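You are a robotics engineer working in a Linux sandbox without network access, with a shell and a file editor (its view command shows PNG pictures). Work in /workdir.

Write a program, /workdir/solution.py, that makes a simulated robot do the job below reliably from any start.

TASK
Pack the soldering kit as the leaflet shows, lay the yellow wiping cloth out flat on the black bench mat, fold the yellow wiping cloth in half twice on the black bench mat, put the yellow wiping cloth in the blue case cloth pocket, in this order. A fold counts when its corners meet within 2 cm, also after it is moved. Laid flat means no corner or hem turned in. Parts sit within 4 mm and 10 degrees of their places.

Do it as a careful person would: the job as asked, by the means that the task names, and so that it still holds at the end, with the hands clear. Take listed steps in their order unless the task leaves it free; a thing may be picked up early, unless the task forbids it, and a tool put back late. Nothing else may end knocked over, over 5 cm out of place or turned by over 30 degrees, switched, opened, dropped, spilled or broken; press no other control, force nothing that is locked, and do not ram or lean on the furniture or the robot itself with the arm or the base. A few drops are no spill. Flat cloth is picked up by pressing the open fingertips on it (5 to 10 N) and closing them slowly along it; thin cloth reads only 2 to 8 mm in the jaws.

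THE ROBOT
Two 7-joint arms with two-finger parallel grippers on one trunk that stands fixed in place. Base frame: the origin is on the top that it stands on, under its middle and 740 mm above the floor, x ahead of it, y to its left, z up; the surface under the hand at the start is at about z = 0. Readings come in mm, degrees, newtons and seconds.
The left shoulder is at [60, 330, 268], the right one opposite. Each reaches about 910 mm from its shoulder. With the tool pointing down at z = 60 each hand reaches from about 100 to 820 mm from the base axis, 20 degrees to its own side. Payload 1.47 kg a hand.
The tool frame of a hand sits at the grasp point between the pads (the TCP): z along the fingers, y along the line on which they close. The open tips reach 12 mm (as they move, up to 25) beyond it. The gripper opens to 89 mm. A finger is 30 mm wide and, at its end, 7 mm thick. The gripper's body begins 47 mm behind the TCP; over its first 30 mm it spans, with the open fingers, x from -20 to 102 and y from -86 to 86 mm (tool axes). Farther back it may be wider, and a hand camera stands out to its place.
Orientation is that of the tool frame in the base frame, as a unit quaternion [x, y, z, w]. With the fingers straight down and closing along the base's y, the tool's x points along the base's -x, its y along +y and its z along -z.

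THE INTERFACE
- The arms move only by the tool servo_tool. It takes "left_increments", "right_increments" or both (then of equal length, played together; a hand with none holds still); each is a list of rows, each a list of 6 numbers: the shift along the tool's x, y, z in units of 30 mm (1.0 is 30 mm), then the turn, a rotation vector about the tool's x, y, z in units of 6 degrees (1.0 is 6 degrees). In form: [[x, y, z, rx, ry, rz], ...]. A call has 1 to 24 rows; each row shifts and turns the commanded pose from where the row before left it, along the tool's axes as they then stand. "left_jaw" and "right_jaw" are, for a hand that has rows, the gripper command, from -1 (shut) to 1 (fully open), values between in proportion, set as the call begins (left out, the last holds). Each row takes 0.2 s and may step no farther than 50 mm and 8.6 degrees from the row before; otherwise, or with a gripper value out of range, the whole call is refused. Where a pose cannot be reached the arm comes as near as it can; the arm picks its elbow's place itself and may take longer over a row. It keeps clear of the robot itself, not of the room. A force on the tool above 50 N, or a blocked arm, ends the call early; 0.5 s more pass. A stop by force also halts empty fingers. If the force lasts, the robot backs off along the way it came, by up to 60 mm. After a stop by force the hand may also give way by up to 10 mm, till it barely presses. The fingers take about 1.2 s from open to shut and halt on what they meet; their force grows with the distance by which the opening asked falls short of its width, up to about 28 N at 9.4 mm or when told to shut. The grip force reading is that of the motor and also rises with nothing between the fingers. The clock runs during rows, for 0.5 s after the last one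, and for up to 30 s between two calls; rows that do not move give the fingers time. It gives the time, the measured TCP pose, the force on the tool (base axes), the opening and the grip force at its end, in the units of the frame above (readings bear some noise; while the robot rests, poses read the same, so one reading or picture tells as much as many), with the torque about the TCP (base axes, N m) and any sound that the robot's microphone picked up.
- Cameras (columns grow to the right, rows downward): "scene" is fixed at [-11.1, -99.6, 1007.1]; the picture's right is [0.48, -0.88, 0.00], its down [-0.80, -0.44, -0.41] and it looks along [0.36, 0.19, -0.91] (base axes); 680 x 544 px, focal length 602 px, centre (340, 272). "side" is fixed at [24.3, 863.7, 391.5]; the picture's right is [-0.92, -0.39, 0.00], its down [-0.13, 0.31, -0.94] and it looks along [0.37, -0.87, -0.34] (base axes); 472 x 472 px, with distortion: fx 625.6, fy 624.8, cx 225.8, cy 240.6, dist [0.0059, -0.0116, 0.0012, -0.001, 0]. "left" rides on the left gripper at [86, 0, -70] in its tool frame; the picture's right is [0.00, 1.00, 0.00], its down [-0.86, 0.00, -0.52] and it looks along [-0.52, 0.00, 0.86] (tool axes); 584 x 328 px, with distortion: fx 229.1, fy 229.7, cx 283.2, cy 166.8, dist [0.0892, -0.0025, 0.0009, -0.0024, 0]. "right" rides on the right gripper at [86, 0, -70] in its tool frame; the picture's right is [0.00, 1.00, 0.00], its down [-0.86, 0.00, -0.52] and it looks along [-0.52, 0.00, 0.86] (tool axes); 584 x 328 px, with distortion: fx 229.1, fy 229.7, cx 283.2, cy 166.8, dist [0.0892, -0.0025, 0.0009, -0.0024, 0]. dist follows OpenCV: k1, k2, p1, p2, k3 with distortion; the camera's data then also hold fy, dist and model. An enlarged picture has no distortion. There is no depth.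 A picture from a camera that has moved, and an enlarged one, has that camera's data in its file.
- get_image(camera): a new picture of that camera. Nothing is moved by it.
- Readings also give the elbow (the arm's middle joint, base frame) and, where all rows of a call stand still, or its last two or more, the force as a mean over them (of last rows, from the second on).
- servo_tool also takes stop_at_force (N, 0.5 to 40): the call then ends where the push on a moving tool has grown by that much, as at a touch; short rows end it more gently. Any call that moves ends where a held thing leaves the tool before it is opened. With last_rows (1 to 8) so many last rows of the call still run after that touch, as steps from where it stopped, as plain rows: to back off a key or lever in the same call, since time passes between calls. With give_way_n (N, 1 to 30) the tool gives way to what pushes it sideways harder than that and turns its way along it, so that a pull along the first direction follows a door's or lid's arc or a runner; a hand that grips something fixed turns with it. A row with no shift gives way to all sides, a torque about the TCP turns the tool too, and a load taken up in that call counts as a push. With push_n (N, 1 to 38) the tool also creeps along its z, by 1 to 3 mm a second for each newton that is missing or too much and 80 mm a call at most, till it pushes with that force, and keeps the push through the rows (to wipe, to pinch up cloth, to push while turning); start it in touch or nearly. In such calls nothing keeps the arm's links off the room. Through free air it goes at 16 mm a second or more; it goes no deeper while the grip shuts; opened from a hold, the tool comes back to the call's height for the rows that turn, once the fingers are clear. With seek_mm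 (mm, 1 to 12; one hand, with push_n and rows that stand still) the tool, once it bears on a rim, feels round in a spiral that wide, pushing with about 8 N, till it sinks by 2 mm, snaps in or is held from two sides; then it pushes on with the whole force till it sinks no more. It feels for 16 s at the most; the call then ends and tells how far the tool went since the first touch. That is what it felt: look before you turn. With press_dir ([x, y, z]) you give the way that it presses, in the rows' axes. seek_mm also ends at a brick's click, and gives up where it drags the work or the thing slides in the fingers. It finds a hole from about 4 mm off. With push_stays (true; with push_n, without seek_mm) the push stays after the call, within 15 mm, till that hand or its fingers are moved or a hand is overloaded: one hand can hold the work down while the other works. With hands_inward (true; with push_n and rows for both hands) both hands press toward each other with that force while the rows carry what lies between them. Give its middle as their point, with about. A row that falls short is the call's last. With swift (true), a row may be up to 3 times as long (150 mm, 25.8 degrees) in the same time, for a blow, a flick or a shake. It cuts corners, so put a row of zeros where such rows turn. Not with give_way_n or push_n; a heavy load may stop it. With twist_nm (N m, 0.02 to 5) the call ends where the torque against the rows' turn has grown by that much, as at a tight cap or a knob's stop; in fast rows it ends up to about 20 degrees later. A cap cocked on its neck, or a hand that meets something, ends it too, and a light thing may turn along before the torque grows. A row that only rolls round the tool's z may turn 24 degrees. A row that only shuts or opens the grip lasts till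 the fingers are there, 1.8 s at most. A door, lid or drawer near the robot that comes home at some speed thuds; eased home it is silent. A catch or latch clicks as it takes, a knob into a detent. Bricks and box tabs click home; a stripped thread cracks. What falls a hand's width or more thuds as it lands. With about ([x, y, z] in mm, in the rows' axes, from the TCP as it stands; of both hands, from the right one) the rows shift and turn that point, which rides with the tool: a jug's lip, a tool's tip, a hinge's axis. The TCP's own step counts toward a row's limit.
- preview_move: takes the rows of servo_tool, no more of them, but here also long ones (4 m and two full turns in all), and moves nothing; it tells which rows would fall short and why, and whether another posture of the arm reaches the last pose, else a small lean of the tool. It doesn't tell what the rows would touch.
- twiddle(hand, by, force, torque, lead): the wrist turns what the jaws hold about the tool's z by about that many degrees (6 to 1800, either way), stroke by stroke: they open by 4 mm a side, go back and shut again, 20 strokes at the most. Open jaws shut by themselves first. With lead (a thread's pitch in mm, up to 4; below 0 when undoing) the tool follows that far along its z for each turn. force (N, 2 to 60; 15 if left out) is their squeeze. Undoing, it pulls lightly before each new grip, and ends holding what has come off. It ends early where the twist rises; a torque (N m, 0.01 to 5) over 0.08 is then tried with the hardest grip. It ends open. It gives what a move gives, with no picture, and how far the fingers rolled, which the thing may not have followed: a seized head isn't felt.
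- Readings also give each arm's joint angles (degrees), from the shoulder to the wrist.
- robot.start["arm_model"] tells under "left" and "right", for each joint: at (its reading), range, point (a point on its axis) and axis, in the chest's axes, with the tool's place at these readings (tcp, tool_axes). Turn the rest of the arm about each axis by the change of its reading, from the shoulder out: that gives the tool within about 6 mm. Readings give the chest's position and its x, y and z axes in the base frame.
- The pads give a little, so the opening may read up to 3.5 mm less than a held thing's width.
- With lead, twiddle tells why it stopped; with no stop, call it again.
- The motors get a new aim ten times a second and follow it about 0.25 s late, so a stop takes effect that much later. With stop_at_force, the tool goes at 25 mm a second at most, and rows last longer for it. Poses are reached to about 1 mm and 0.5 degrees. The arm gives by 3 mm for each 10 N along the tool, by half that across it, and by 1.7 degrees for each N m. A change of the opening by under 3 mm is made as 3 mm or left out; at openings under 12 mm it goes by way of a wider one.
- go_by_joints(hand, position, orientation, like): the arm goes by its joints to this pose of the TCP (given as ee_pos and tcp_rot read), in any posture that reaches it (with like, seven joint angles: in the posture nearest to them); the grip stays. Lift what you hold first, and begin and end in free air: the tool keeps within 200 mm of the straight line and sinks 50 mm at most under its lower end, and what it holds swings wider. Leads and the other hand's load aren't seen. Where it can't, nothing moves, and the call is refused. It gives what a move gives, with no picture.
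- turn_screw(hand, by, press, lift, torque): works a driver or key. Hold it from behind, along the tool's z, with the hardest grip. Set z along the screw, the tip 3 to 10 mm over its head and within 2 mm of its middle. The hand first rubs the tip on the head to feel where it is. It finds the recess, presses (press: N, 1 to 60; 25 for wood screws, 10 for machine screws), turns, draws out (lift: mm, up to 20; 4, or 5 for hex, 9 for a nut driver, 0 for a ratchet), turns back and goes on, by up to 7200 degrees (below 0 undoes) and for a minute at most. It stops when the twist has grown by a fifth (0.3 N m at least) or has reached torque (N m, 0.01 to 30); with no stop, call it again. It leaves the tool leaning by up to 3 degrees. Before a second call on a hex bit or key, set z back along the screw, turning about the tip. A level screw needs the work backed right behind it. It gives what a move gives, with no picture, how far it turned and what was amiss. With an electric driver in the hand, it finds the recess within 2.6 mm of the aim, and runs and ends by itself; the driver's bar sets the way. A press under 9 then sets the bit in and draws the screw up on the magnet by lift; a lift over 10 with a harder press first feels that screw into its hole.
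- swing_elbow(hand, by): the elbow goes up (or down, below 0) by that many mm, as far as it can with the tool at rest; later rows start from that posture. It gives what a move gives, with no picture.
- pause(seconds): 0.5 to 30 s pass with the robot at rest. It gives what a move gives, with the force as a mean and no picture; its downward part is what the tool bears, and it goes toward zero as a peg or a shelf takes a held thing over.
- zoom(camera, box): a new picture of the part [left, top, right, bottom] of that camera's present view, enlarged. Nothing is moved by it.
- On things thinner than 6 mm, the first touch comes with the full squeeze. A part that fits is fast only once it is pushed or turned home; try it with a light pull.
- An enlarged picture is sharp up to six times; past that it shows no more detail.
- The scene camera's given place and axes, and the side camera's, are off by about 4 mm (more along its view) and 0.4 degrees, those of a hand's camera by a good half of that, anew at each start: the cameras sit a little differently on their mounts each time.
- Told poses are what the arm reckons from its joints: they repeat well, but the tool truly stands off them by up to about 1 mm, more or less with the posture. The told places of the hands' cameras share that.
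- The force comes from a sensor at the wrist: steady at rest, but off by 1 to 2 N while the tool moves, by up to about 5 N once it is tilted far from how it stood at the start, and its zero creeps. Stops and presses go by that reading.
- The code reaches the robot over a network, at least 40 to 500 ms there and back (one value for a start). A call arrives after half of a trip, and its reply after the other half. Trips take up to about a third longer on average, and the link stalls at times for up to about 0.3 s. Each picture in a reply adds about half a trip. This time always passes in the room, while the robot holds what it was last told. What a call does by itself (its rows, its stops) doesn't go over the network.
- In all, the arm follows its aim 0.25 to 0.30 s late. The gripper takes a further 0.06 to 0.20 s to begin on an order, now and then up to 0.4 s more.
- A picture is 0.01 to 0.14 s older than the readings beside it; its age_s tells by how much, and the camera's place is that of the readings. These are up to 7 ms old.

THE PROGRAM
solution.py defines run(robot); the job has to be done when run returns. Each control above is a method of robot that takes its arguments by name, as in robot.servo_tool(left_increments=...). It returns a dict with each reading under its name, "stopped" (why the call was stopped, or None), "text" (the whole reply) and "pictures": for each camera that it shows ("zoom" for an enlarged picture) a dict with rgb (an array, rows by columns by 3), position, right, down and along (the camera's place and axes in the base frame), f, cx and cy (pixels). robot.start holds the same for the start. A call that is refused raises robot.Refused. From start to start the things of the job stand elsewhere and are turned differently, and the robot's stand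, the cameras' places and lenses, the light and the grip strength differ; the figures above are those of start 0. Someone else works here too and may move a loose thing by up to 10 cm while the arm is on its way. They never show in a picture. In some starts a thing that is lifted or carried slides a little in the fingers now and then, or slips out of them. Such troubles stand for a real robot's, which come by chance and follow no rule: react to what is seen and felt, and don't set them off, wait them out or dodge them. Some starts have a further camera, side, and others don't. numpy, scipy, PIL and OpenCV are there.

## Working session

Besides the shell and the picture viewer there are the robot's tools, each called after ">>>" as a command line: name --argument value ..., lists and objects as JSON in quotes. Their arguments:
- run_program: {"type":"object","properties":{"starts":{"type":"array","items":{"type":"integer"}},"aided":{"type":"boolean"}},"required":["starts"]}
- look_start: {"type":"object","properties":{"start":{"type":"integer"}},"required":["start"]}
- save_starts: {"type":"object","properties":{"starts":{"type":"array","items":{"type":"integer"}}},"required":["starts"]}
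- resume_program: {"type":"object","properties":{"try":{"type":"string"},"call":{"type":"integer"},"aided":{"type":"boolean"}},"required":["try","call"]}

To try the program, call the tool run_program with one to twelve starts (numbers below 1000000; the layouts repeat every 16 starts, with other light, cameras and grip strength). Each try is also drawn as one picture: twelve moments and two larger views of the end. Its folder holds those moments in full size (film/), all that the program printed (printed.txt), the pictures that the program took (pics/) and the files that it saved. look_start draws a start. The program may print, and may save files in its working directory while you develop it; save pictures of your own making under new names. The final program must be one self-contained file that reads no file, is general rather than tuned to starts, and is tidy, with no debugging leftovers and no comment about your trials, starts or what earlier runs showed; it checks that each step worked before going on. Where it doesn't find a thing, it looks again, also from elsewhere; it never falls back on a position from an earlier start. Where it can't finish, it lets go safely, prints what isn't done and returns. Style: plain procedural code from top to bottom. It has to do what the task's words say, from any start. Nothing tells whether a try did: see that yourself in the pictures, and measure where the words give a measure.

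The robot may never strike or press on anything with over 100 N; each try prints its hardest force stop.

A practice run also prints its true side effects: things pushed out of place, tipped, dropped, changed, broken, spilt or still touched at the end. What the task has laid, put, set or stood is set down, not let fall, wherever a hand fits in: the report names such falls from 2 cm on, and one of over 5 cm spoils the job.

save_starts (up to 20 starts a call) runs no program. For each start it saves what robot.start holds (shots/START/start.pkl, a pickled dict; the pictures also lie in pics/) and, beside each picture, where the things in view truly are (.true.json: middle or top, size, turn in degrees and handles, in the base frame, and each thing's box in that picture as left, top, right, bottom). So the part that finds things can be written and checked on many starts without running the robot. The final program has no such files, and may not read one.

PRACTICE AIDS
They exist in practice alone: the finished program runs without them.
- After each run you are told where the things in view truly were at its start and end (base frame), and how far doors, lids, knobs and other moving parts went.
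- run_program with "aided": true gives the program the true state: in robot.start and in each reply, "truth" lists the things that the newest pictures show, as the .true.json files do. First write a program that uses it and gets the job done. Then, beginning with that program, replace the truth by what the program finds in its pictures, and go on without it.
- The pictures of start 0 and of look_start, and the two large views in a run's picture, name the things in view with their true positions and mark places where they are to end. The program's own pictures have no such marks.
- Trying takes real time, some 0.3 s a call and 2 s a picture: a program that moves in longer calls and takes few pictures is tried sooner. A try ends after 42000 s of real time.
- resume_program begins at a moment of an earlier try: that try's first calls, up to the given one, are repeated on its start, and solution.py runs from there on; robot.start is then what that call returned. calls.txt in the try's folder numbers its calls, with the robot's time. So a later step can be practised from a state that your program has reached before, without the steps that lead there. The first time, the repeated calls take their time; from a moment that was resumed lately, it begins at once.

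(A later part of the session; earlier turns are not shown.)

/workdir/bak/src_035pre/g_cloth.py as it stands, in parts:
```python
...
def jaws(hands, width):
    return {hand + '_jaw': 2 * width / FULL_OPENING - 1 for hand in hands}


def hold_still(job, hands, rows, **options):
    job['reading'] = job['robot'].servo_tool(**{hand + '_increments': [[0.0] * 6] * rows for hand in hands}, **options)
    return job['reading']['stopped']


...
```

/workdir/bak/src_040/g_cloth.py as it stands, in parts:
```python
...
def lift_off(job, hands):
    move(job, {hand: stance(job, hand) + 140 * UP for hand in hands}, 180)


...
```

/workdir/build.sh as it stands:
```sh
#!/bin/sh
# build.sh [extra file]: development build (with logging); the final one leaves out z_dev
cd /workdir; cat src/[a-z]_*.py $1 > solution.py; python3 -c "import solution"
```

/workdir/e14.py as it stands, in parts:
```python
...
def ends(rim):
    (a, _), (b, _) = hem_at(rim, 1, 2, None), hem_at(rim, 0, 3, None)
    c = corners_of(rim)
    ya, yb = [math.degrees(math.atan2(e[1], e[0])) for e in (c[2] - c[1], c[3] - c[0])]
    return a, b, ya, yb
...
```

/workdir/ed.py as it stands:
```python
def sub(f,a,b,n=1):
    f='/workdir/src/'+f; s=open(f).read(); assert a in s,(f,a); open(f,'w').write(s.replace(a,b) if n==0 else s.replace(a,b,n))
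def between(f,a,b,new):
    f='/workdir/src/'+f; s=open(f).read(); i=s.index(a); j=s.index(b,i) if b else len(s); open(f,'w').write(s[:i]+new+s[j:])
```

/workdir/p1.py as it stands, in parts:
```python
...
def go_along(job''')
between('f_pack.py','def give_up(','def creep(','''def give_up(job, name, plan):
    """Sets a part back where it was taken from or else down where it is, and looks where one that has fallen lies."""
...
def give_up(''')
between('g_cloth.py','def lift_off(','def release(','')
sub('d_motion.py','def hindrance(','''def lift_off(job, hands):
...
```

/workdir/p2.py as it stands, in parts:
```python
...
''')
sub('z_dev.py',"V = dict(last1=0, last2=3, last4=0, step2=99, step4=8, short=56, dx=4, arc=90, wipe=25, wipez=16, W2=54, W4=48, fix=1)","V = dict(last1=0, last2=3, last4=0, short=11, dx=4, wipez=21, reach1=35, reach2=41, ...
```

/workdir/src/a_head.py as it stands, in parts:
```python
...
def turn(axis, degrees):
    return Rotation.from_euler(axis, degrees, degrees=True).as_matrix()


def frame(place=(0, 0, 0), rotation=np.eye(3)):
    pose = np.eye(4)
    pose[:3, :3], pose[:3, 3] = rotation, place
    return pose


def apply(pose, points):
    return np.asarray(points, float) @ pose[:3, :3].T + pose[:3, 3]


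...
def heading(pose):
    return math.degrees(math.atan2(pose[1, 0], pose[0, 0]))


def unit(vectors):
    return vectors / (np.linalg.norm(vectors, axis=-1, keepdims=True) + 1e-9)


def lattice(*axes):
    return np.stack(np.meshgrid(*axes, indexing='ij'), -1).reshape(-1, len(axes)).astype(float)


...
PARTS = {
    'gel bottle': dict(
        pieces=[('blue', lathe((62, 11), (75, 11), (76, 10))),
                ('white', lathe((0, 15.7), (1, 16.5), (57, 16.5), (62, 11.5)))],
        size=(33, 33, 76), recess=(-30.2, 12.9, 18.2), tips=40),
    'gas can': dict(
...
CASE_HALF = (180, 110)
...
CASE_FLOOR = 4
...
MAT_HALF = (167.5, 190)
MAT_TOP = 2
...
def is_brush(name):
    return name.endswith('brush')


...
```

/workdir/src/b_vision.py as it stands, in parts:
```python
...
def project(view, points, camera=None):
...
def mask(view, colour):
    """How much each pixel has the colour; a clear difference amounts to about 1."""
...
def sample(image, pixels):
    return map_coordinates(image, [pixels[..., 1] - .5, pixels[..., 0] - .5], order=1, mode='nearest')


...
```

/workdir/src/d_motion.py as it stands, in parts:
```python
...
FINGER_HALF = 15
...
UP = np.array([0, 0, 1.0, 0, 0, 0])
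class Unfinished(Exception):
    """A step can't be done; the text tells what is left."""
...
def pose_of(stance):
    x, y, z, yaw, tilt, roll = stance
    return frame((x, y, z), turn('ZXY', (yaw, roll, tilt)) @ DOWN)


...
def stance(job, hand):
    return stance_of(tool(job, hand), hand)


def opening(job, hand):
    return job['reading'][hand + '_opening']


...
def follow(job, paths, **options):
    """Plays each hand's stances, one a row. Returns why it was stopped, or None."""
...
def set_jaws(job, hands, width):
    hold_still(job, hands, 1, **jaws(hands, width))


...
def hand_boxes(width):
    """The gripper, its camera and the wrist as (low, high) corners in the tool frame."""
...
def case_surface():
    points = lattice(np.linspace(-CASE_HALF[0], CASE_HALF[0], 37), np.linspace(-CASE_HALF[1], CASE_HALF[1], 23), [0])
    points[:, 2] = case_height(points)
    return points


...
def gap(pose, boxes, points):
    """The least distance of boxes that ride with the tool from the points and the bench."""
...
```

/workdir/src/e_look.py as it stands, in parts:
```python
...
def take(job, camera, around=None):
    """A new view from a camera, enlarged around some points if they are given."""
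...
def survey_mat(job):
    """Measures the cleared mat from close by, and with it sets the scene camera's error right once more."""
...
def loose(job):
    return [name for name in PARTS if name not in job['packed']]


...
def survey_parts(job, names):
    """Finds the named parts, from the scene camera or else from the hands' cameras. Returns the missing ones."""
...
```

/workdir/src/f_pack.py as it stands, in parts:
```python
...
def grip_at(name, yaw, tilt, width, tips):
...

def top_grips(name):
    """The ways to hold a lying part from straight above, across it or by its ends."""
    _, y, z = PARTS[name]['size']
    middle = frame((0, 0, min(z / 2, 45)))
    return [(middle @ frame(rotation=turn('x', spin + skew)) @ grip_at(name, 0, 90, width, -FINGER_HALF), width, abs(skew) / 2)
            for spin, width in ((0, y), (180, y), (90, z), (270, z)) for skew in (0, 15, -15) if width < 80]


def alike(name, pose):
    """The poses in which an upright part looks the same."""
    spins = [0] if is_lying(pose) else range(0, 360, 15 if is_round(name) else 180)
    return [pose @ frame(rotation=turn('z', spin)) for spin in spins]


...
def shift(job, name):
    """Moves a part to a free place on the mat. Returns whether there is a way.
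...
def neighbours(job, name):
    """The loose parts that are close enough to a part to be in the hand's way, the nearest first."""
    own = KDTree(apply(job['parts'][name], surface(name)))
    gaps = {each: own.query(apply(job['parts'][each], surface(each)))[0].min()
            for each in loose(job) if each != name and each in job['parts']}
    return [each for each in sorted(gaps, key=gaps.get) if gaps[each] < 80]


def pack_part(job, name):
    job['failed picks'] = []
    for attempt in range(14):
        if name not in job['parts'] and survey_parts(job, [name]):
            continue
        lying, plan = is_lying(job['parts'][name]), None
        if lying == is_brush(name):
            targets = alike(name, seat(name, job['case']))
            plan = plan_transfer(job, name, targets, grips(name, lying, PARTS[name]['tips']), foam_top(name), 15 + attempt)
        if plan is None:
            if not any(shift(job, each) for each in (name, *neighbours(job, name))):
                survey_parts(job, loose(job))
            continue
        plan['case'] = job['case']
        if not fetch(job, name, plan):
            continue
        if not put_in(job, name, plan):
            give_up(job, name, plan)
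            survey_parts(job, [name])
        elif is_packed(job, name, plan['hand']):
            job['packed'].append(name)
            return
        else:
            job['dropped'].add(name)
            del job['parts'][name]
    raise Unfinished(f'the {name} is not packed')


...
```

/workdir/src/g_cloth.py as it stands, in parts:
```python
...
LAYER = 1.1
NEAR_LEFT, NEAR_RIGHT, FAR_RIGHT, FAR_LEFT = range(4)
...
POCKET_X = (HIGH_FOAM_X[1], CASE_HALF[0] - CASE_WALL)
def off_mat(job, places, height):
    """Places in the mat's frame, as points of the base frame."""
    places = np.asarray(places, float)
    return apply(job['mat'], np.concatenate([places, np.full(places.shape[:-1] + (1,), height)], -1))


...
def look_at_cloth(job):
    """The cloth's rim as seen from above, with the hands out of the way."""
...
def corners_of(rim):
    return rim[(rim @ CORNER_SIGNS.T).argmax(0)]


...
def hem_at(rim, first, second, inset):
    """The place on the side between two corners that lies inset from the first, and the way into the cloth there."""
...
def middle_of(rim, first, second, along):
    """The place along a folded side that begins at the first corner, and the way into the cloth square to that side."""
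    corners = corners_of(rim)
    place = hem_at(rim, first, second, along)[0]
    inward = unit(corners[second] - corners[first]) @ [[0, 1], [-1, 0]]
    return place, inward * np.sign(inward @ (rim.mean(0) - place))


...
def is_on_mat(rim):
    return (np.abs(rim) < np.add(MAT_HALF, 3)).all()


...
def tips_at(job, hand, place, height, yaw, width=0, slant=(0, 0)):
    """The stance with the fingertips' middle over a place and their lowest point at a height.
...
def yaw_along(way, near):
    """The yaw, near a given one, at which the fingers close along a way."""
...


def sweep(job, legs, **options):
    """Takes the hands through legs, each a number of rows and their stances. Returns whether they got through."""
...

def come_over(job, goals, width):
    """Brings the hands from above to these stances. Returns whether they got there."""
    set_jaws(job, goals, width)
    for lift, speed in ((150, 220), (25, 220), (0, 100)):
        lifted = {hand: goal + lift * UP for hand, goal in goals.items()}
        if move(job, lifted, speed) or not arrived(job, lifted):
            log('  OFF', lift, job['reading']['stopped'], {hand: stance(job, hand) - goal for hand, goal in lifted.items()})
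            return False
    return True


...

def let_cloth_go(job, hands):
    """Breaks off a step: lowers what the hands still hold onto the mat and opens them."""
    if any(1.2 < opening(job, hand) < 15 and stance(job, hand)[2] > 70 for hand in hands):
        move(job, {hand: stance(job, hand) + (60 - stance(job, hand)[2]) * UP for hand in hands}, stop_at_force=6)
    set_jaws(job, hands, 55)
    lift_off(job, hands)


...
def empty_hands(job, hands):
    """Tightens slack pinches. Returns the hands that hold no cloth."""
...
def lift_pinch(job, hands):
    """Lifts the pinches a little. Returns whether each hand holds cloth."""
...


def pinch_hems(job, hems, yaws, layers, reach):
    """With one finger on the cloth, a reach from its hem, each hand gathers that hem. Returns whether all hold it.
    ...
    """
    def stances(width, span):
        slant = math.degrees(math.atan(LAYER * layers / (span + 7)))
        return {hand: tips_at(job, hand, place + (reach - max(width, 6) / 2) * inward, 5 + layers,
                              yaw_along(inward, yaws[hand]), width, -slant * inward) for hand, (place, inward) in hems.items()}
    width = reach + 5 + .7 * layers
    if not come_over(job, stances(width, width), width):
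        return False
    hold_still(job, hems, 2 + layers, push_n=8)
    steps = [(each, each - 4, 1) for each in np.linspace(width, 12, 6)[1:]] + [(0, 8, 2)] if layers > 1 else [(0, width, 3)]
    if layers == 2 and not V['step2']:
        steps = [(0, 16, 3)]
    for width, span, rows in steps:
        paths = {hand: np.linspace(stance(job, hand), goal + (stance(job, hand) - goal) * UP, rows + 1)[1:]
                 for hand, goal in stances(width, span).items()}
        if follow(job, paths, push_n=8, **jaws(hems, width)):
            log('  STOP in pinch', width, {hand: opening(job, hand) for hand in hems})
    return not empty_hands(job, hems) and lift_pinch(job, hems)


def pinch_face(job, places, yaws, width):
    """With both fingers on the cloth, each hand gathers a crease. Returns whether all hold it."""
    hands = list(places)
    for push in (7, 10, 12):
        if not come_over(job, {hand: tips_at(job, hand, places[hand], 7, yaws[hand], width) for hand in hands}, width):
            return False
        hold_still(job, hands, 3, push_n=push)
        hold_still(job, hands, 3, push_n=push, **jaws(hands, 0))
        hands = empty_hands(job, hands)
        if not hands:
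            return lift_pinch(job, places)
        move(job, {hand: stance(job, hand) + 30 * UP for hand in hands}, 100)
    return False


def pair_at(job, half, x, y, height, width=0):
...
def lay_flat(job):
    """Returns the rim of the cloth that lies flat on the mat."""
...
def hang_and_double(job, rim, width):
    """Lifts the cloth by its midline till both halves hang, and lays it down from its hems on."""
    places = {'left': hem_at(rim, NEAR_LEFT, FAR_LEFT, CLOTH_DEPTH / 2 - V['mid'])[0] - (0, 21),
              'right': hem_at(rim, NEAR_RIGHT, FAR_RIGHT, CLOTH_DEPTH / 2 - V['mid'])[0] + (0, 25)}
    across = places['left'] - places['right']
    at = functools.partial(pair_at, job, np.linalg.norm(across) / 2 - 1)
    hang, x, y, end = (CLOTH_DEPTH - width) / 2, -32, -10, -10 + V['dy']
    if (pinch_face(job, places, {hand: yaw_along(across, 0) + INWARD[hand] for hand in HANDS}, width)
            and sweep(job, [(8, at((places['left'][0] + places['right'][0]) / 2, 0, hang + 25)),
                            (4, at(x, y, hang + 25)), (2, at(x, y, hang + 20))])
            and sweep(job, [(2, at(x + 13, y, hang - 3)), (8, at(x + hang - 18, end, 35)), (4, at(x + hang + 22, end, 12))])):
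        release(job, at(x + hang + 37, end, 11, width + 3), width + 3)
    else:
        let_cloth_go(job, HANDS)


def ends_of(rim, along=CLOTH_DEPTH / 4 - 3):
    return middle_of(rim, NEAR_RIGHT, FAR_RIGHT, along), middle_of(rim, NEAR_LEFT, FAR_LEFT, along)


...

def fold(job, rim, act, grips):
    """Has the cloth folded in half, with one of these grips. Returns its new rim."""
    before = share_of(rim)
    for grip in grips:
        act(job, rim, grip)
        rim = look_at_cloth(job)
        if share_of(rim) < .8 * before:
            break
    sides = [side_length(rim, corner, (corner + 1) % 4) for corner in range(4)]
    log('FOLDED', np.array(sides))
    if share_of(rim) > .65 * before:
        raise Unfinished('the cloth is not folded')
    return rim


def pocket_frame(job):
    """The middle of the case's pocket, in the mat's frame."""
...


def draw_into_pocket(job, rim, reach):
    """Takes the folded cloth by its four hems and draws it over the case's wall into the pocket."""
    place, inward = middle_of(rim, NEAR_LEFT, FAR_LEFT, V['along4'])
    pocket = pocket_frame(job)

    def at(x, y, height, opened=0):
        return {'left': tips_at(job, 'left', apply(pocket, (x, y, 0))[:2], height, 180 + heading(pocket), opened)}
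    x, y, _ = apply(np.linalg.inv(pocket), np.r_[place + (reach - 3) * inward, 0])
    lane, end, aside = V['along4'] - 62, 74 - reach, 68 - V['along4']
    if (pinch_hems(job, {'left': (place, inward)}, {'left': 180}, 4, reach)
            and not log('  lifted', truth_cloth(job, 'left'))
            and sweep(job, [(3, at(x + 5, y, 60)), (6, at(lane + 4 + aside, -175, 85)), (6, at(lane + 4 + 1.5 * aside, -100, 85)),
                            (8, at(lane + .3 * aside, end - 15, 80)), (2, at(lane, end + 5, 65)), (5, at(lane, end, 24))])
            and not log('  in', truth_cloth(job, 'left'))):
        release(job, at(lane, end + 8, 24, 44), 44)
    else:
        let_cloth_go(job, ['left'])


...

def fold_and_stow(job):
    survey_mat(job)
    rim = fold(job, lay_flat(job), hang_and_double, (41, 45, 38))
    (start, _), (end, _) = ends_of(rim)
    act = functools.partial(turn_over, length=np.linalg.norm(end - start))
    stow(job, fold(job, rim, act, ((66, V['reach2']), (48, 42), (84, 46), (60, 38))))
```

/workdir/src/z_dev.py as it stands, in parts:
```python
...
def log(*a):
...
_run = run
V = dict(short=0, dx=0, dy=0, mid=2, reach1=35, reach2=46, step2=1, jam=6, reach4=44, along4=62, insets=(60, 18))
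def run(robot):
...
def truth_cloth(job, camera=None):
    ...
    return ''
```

```bash
cd /workdir && python3 - <<'E'
from ed import *
g='g_cloth.py'
sub(g,'''def come_over(job, goals, width):
    """Brings the hands from above to these stances. Returns whether they got there."""
    set_jaws(job, goals, width)
''','''def is_clear_of_case(job, goal, width):
    return gap(pose_of(goal), hand_boxes(width), apply(job['case'], case_surface())) > 6.5


def come_over(job, goals, width):
    """Brings the hands from above to these stances. Returns whether they got there."""
    if not all(is_clear_of_case(job, goal + 8 * UP, width) for goal in goals.values()):
        log('  TOO NEAR the case')
        return False
    set_jaws(job, goals, width)
''')
sub(g,'''def let_cloth_go(job, hands):''','''def lay_hem(job, hand, place, way, yaw, floor, width, stroke=30):
    """Lowers a pinched hem at a place, opens with the rear finger staying there and strokes the hem out along a way."""
    def at(ahead, height, opened=width):
        return {hand: tips_at(job, hand, place + ahead * way, floor + height, yaw, opened)}
    ahead = width / 2 - 2
    stroke = next((each for each in range(stroke, 0, -2) if is_clear_of_case(job, at(ahead + each, 14)[hand], width)), 0)
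    log('  stroke', stroke)
    sweep(job, [(1, at(0, 15 + V['high'] * (floor > 3), 0))])
    sweep(job, [(3, at(ahead, 12 + V['high'] * (floor > 3))), (1, at(ahead, 12 + V['high'] * (floor > 3)))], **jaws([hand], width))
    sweep(job, [(6, at(ahead + stroke, 14 + V['high'] * (floor > 3) / 2))])
    lift_off(job, [hand])


def let_cloth_go(job, hands):''')
between(g,'''    def stances(width, span):''','''def pinch_face(''','''    def stances(width, span):
        goals = {}
        for hand, (place, inward) in hems.items():
            on_mat = (np.abs(place + (reach - width - 5) * inward) < MAT_HALF).all()
            slant = math.degrees(math.atan(LAYER * layers / (span + 7))) * on_mat
            goals[hand] = tips_at(job, hand, place + (reach - max(width, 6) / 2) * inward, 5 + layers,
                                  yaw_along(inward, yaws[hand]), width, -slant * inward)
        return goals
    width = reach + 5 + .5 * layers
    if not come_over(job, stances(width, width), width):
        return False
    hold_still(job, hems, 2 + layers, push_n=8)
    steps = [(each, each - 4, 1) for each in np.linspace(width, 12, 6)[1:]] + [(0, 8, 2)] if layers > 1 else [(0, width, 3)]
    for width, span, rows in steps:
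        paths = {hand: np.linspace(stance(job, hand), goal + (stance(job, hand) - goal) * UP, rows + 1)[1:]
                 for hand, goal in stances(width, span).items()}
        stopped = follow(job, paths, push_n=8, **jaws(hems, width))
        if stopped:
            log('  STOP in pinch', width, {hand: opening(job, hand) for hand in hems}, stopped[:70])
        if stopped and 'left the tool' not in stopped:
            return False
    return not empty_hands(job, hems) and lift_pinch(job, hems)


def is_left_behind(job, hand, place, inward):
    """Whether the hand's camera shows cloth that still lies where the hem was before the hand lifted it."""
    view = take(job, hand)
    spots = place + lattice(range(4, 17, 2), range(-12, 13, 3)) @ [inward, inward[::-1] * [1, -1]]
    shares = sample(mask(view, 'yellow'), project(view, off_mat(job, spots, 4))).reshape(7, -1).mean(1)
    log('  behind', shares, truth_cloth(job))
    return shares.mean() > .5


''')
sub(g,"-32, -10, -10 + V['dy']","-32, -2, -2 + V['dy']")
between(g,'def ends_of(','def fold(job','''def length_of(rim, along):
    """How long the doubled cloth is, at some distance from its near side."""
    return np.linalg.norm(hem_at(rim, NEAR_RIGHT, FAR_RIGHT, along)[0] - hem_at(rim, NEAR_LEFT, FAR_LEFT, along)[0])


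def turn_over(job, rim, grip, first_rim):
    """Takes the doubled cloth by its right end, carries that in an arc onto the left end and strokes it down.

    What the cloth has lost in length since it was first seen lies gathered at that end already.
    """
    along, reach = grip
    start, inward = middle_of(rim, NEAR_RIGHT, FAR_RIGHT, along)
    gathered = np.clip(length_of(first_rim, along) - length_of(rim, along), 0, 30)
    reach = max(reach - gathered, 28)
    log('  length', gathered, reach)
    corners = corners_of(rim)
    way = unit(corners[FAR_LEFT] - corners[FAR_RIGHT])
    first = start + (reach - 3) * inward
    last = corners[NEAR_LEFT] + (along + V['dx']) * way[::-1] * [1, -1] - (reach + gathered + V['short']) * way
    yaws = yaw_along(inward, 0), yaw_along(way, 0)

    def at(share):
        place = first + (1 - math.cos(math.pi * share)) / 2 * (last - first)
        height = 17 + 90 * abs(math.sin(math.pi * share)) ** 1.3
        return {'right': tips_at(job, 'right', place, height, np.interp(share, (0, 1), yaws))}
    arc = [(1, at(step / 20)) for step in range(1, 21)]
    if not pinch_hems(job, {'right': (start, inward)}, {'right': 0}, 2, reach):
        let_cloth_go(job, ['right'])
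    elif (not log('  up', truth_cloth(job, 'right')) and 2.7 < opening(job, 'right') < V['jam']
          and sweep(job, arc[:4]) and not is_left_behind(job, 'right', start, inward)):
        if sweep(job, arc[4:]) and not log('  held', last, truth_cloth(job, 'right')):
            lay_hem(job, 'right', last, way, yaws[1], MAT_TOP, reach + gathered + 4)
        else:
            let_cloth_go(job, ['right'])
    else:
        lay_hem(job, 'right', first - 4 * inward, -inward, yaws[0], MAT_TOP, reach + 6, 0)


''')
between(g,'def draw_into_pocket(','def fold_and_stow','''def draw_into_pocket(job, rim, grip):
    """Takes the folded cloth by its four hems and draws it over the case's wall into the pocket."""
    along, reach = grip
    place, inward = middle_of(rim, NEAR_LEFT, FAR_LEFT, along)
    first, pocket = place + (reach - 3) * inward, pocket_frame(job)

    def at(x, y, height):
        return {'left': tips_at(job, 'left', apply(pocket, (x, y, 0))[:2], height, 180 + heading(pocket))}
    x, y, _ = apply(np.linalg.inv(pocket), np.r_[first, 0])
    lane, end, aside, high = along - 70, 70 - reach, 68 - along, V['H']
    if not pinch_hems(job, {'left': (place, inward)}, {'left': 180}, 4, reach):
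        let_cloth_go(job, ['left'])
    elif (not log('  lifted', truth_cloth(job, 'left')) and 4.2 < opening(job, 'left') < 9.6
          and sweep(job, [(3, at(x, y, 55))]) and not is_left_behind(job, 'left', place, inward)):
        if sweep(job, [(7, at(lane + 6 + aside, -160, high)), (4, at(lane + 6 + 1.5 * aside, -100, high)),
                       (7, at(lane + .3 * aside, end - 32, high)), (6, at(lane, end, 26))]) and not log('  in', truth_cloth(job, 'left')):
            lay_hem(job, 'left', apply(pocket, (lane, end, 0))[:2], pocket[:2, 1], 180 + heading(pocket), CASE_FLOOR, V['W4'])
        else:
            let_cloth_go(job, ['left'])
    else:
        lay_hem(job, 'left', first - 4 * inward, -inward, yaw_along(inward, 180), MAT_TOP, 36, 20)


def stow(job, rim):
    for grip in ((V['along4'], V['reach4']), (84, 40), (56, 46), (70, 36)):
        draw_into_pocket(job, rim, grip)
        rim = look_at_cloth(job)
        local = apply(np.linalg.inv(pocket_frame(job)), np.c_[rim, np.zeros(len(rim))])
        if (np.abs(local[:, :2]) < [np.ptp(POCKET_X) / 2 + 8, CASE_HALF[1] + 12]).all():
            log('STOWED')
            return
        if not is_on_mat(rim):
            break
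    raise Unfinished('the cloth is not in the pocket')


''')
between(g,'def fold_and_stow',None,'''def fold_and_stow(job):
    survey_mat(job)
    rim = fold(job, lay_flat(job), hang_and_double, (41, 45, 38))
    grips = (66, V['reach2']), (48, 36), (84, 40), (60, 44), (72, 32)
    stow(job, fold(job, rim, functools.partial(turn_over, first_rim=rim), grips))
''')
p='f_pack.py'
between(p,'def top_grips','def alike','''def top_grips(name):
    """The ways to hold a lying part from straight above, across it or by its ends."""
    _, y, z = PARTS[name]['size']
    heights = (45, 17) if is_brush(name) else (z / 2,)
    return [(frame((0, 0, height), turn('x', spin + skew)) @ grip_at(name, 0, 90, width, -FINGER_HALF), width,
             abs(skew) / 2 + (heights[0] - height) / 10) for height in heights
            for spin, width in ((0, y), (180, y), (90, z), (270, z)) for skew in (0, 15, -15) if width < 80]


''')
sub(p,'''    job['failed picks'] = []
    for attempt''','''    job['failed picks'], shifted = [], []
    for attempt''')
sub(p,'''            if not any(shift(job, each) for each in (name, *neighbours(job, name))):
                survey_parts(job, loose(job))
''','''            movable = sorted((name, *neighbours(job, name)), key=shifted.count)
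            shifted.append(next((each for each in movable if shift(job, each)), None))
            if shifted[-1] is None:
                survey_parts(job, loose(job))
''')
sub('z_dev.py',"V = dict(short=0, dx=0, dy=0, mid=2, reach1=35, reach2=46, step2=1, jam=6, reach4=44, along4=62, insets=(60, 18))",
 "V = dict(short=-4, dx=1, dy=0, mid=3, reach1=35, reach2=38, jam=6, reach4=44, along4=66, insets=(60, 18), H=65, W4=30, high=0)")
E
cat > /tmp/e.py <<'E'
VARIANTS = [dict(reach2=a, along4=b, reach4=c, H=d, W4=e, high=f) for a, b, c, d, e, f in [
    (30, 66, 44, 62, 30, 0), (38, 66, 36, 62, 30, 8), (46, 66, 44, 85, 42, 0), (30, 80, 36, 62, 42, 8),
    (38, 80, 44, 62, 30, 0), (46, 80, 44, 62, 30, 8), (30, 66, 30, 85, 30, 8), (38, 66, 44, 62, 42, 8),
    (34, 80, 36, 85, 30, 0), (34, 66, 36, 62, 42, 0), (30, 80, 44, 62, 30, 8), (34, 66, 52, 62, 30, 0)]]
E
./build.sh /tmp/e.py && timeout 550 python3 mock.py 14 2>&1 | tail -5; tail -25 /tmp/mock/*14*/log.txt | cut -c1-150
```

```text
Not done: the cloth is not in the pocket
14 ok, sim 557
[  22 453.3 #476]   pinched 0 [(3.0, 0.1), (3.0, 0.0)]
[  22 470.8 #485]   rewinding right [47.5, -19.4, -11.0, 120.8, -3.7, 78.3, -142.1]
[  23 470.8 #490] cloth [[-103, -130], [-130, -319], [139, -350], [103, -140]] 0.488 T [[-112, -140, 16], [-135, -324, 1], [137, -354, 1], [148, -125,
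[  23 480.8 #498]   shut 2 [(3.0, 0.1), (3.0, 0.0)]
[  23 481.7 #499]   pinched 0 [(3.0, 0.1), (3.0, 0.0)]
[  23 499.2 #508]   rewinding right [47.5, -19.4, -11.0, 120.8, -3.7, 78.3, -142.1]
[  23 499.2 #513] cloth [[-103, -130], [-130, -319], [139, -350], [103, -140]] 0.488 T [[-112, -140, 16], [-135, -324, 1], [137, -354, 1], [148, -125,
[  23 499.2 #513] FOLDED [338.  134.  344.  134.1]
[  23 499.2 #513]   length 0.0 30.0
[  23 512.5 #526]   shut 1 [(3.0, 0.0)]
[  23 513.4 #527]   pinched 0 [(3.0, 0.0)]
[  23 513.4 #528]   up T [[-112, -140, 16], [-135, -324, 1], [137, -354, 1], [148, -125, 3]] 0.64
[  23 514.9 #531]   behind [1.  1.  1.  1.  1.  0.7 0. ] T [[-112, -140, 16], [-135, -324, 1], [137, -354, 1], [148, -125, 3]] 0.64
[  23 514.9 #531]   stroke 0
[  23 525.1 #537]   rewinding right [47.5, -19.4, -11.0, 120.8, -3.7, 78.3, -142.1]
[  23 525.1 #542] cloth [[-103, -130], [-130, -319], [139, -350], [103, -140]] 0.488 T [[-112, -140, 16], [-135, -324, 1], [137, -354, 1], [148, -125,
[  23 525.1 #542] FOLDED [170.8 126.3 181.2 144. ]
[  23 541.9 #556]   shut 1 [(3.0, 0.1)]
[  23 542.8 #557]   pinched 0 [(3.0, 0.1)]
[  23 542.8 #558]   lifted T [[-112, -140, 16], [-135, -324, 1], [137, -354, 1], [148, -125, 3]] 0.64
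[  23 542.8 #558]   stroke 20
[  23 557.0 #566]   rewinding right [47.5, -19.4, -11.0, 120.8, -3.7, 78.3, -142.1]
[  23 557.0 #571] cloth [[-103, -130], [-130, -319], [139, -350], [103, -140]] 0.488 T [[-112, -140, 16], [-135, -324, 1], [137, -354, 1], [148, -125,
[  23 557.0 #571] NOT DONE the cloth is not in the pocket
[  23 557.0 #571]   rewinding right [47.5, -19.4, -11.0, 120.8, -3.7, 78.3, -142.1]
```

```bash
cd /workdir && sed -i "s/sweep(job, \[(1, at(0, 15 + V/sweep(job, [(3, at(0, 15 + V/" src/g_cloth.py && ./build.sh /tmp/e.py && sed -i 's/4.2 < opening/2.2 < opening/; s/return shares.mean() > .5/return False/' solution.py && timeout 550 python3 mock.py 14 2>&1 | tail -2; grep -v "rewinding\|shut\|pinched" /tmp/mock/*14*/log.txt | tail -14 | cut -c1-110; ./build.sh /tmp/e.py; grep -c "2.2 < opening" solution.py
```

```text
Not done: the cloth is not in the pocket
14 ok, sim 567
[  24 499.2 #513] FOLDED [338.  134.  344.  134.1]
[  24 499.2 #513]   length 0.0 30.0
[  24 513.4 #528]   up T [[-112, -140, 16], [-135, -324, 1], [137, -354, 1], [148, -125, 3]] 0.64
[  24 514.9 #531]   behind [1.  1.  1.  1.  1.  0.7 0. ] T [[-112, -140, 16], [-135, -324, 1], [137, -354, 1],
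[  24 518.6 #533]   held [ 38.6 148. ] T [[-112, -140, 16], [-135, -324, 1], [137, -354, 1], [148, -125, 3]] 0
[  24 518.6 #533]   stroke 10
[  24 529.8 #544] cloth [[-103, -130], [-130, -319], [139, -350], [103, -140]] 0.488 T [[-112, -140, 16], [-13
[  24 529.8 #544] FOLDED [170.8 126.3 181.2 144. ]
[  24 547.5 #560]   lifted T [[-112, -140, 16], [-135, -324, 1], [137, -354, 1], [148, -125, 3]] 0.64
[  24 548.6 #563]   behind [0. 0. 0. 0. 0. 0. 0.] T [[-112, -140, 16], [-135, -324, 1], [137, -354, 1], [148, 
[  24 553.9 #565]   in T [[-112, -140, 16], [-135, -324, 1], [137, -354, 1], [148, -125, 3]] 0.64
[  24 553.9 #565]   stroke 30
[  25 567.3 #578] cloth [[-103, -130], [-130, -319], [139, -350], [103, -140]] 0.488 T [[-112, -140, 16], [-13
[  25 567.3 #578] NOT DONE the cloth is not in the pocket
0
```

```bash
cd /workdir && sed -i "s/yaws\[1\], MAT_TOP, reach + gathered + 4)/yaws[1], MAT_TOP, V['W4'])/" src/g_cloth.py && ./build.sh /tmp/e.py && cp -r src bak/src_049; python3 -c "
print([2304+16*k+l for k,l in enumerate([0,1,2,3,4,5,6,7,9,10,11,15])], (2304//16)%12)"
```

```text
[2304, 2321, 2338, 2355, 2372, 2389, 2406, 2423, 2441, 2458, 2475, 2495] 0
```

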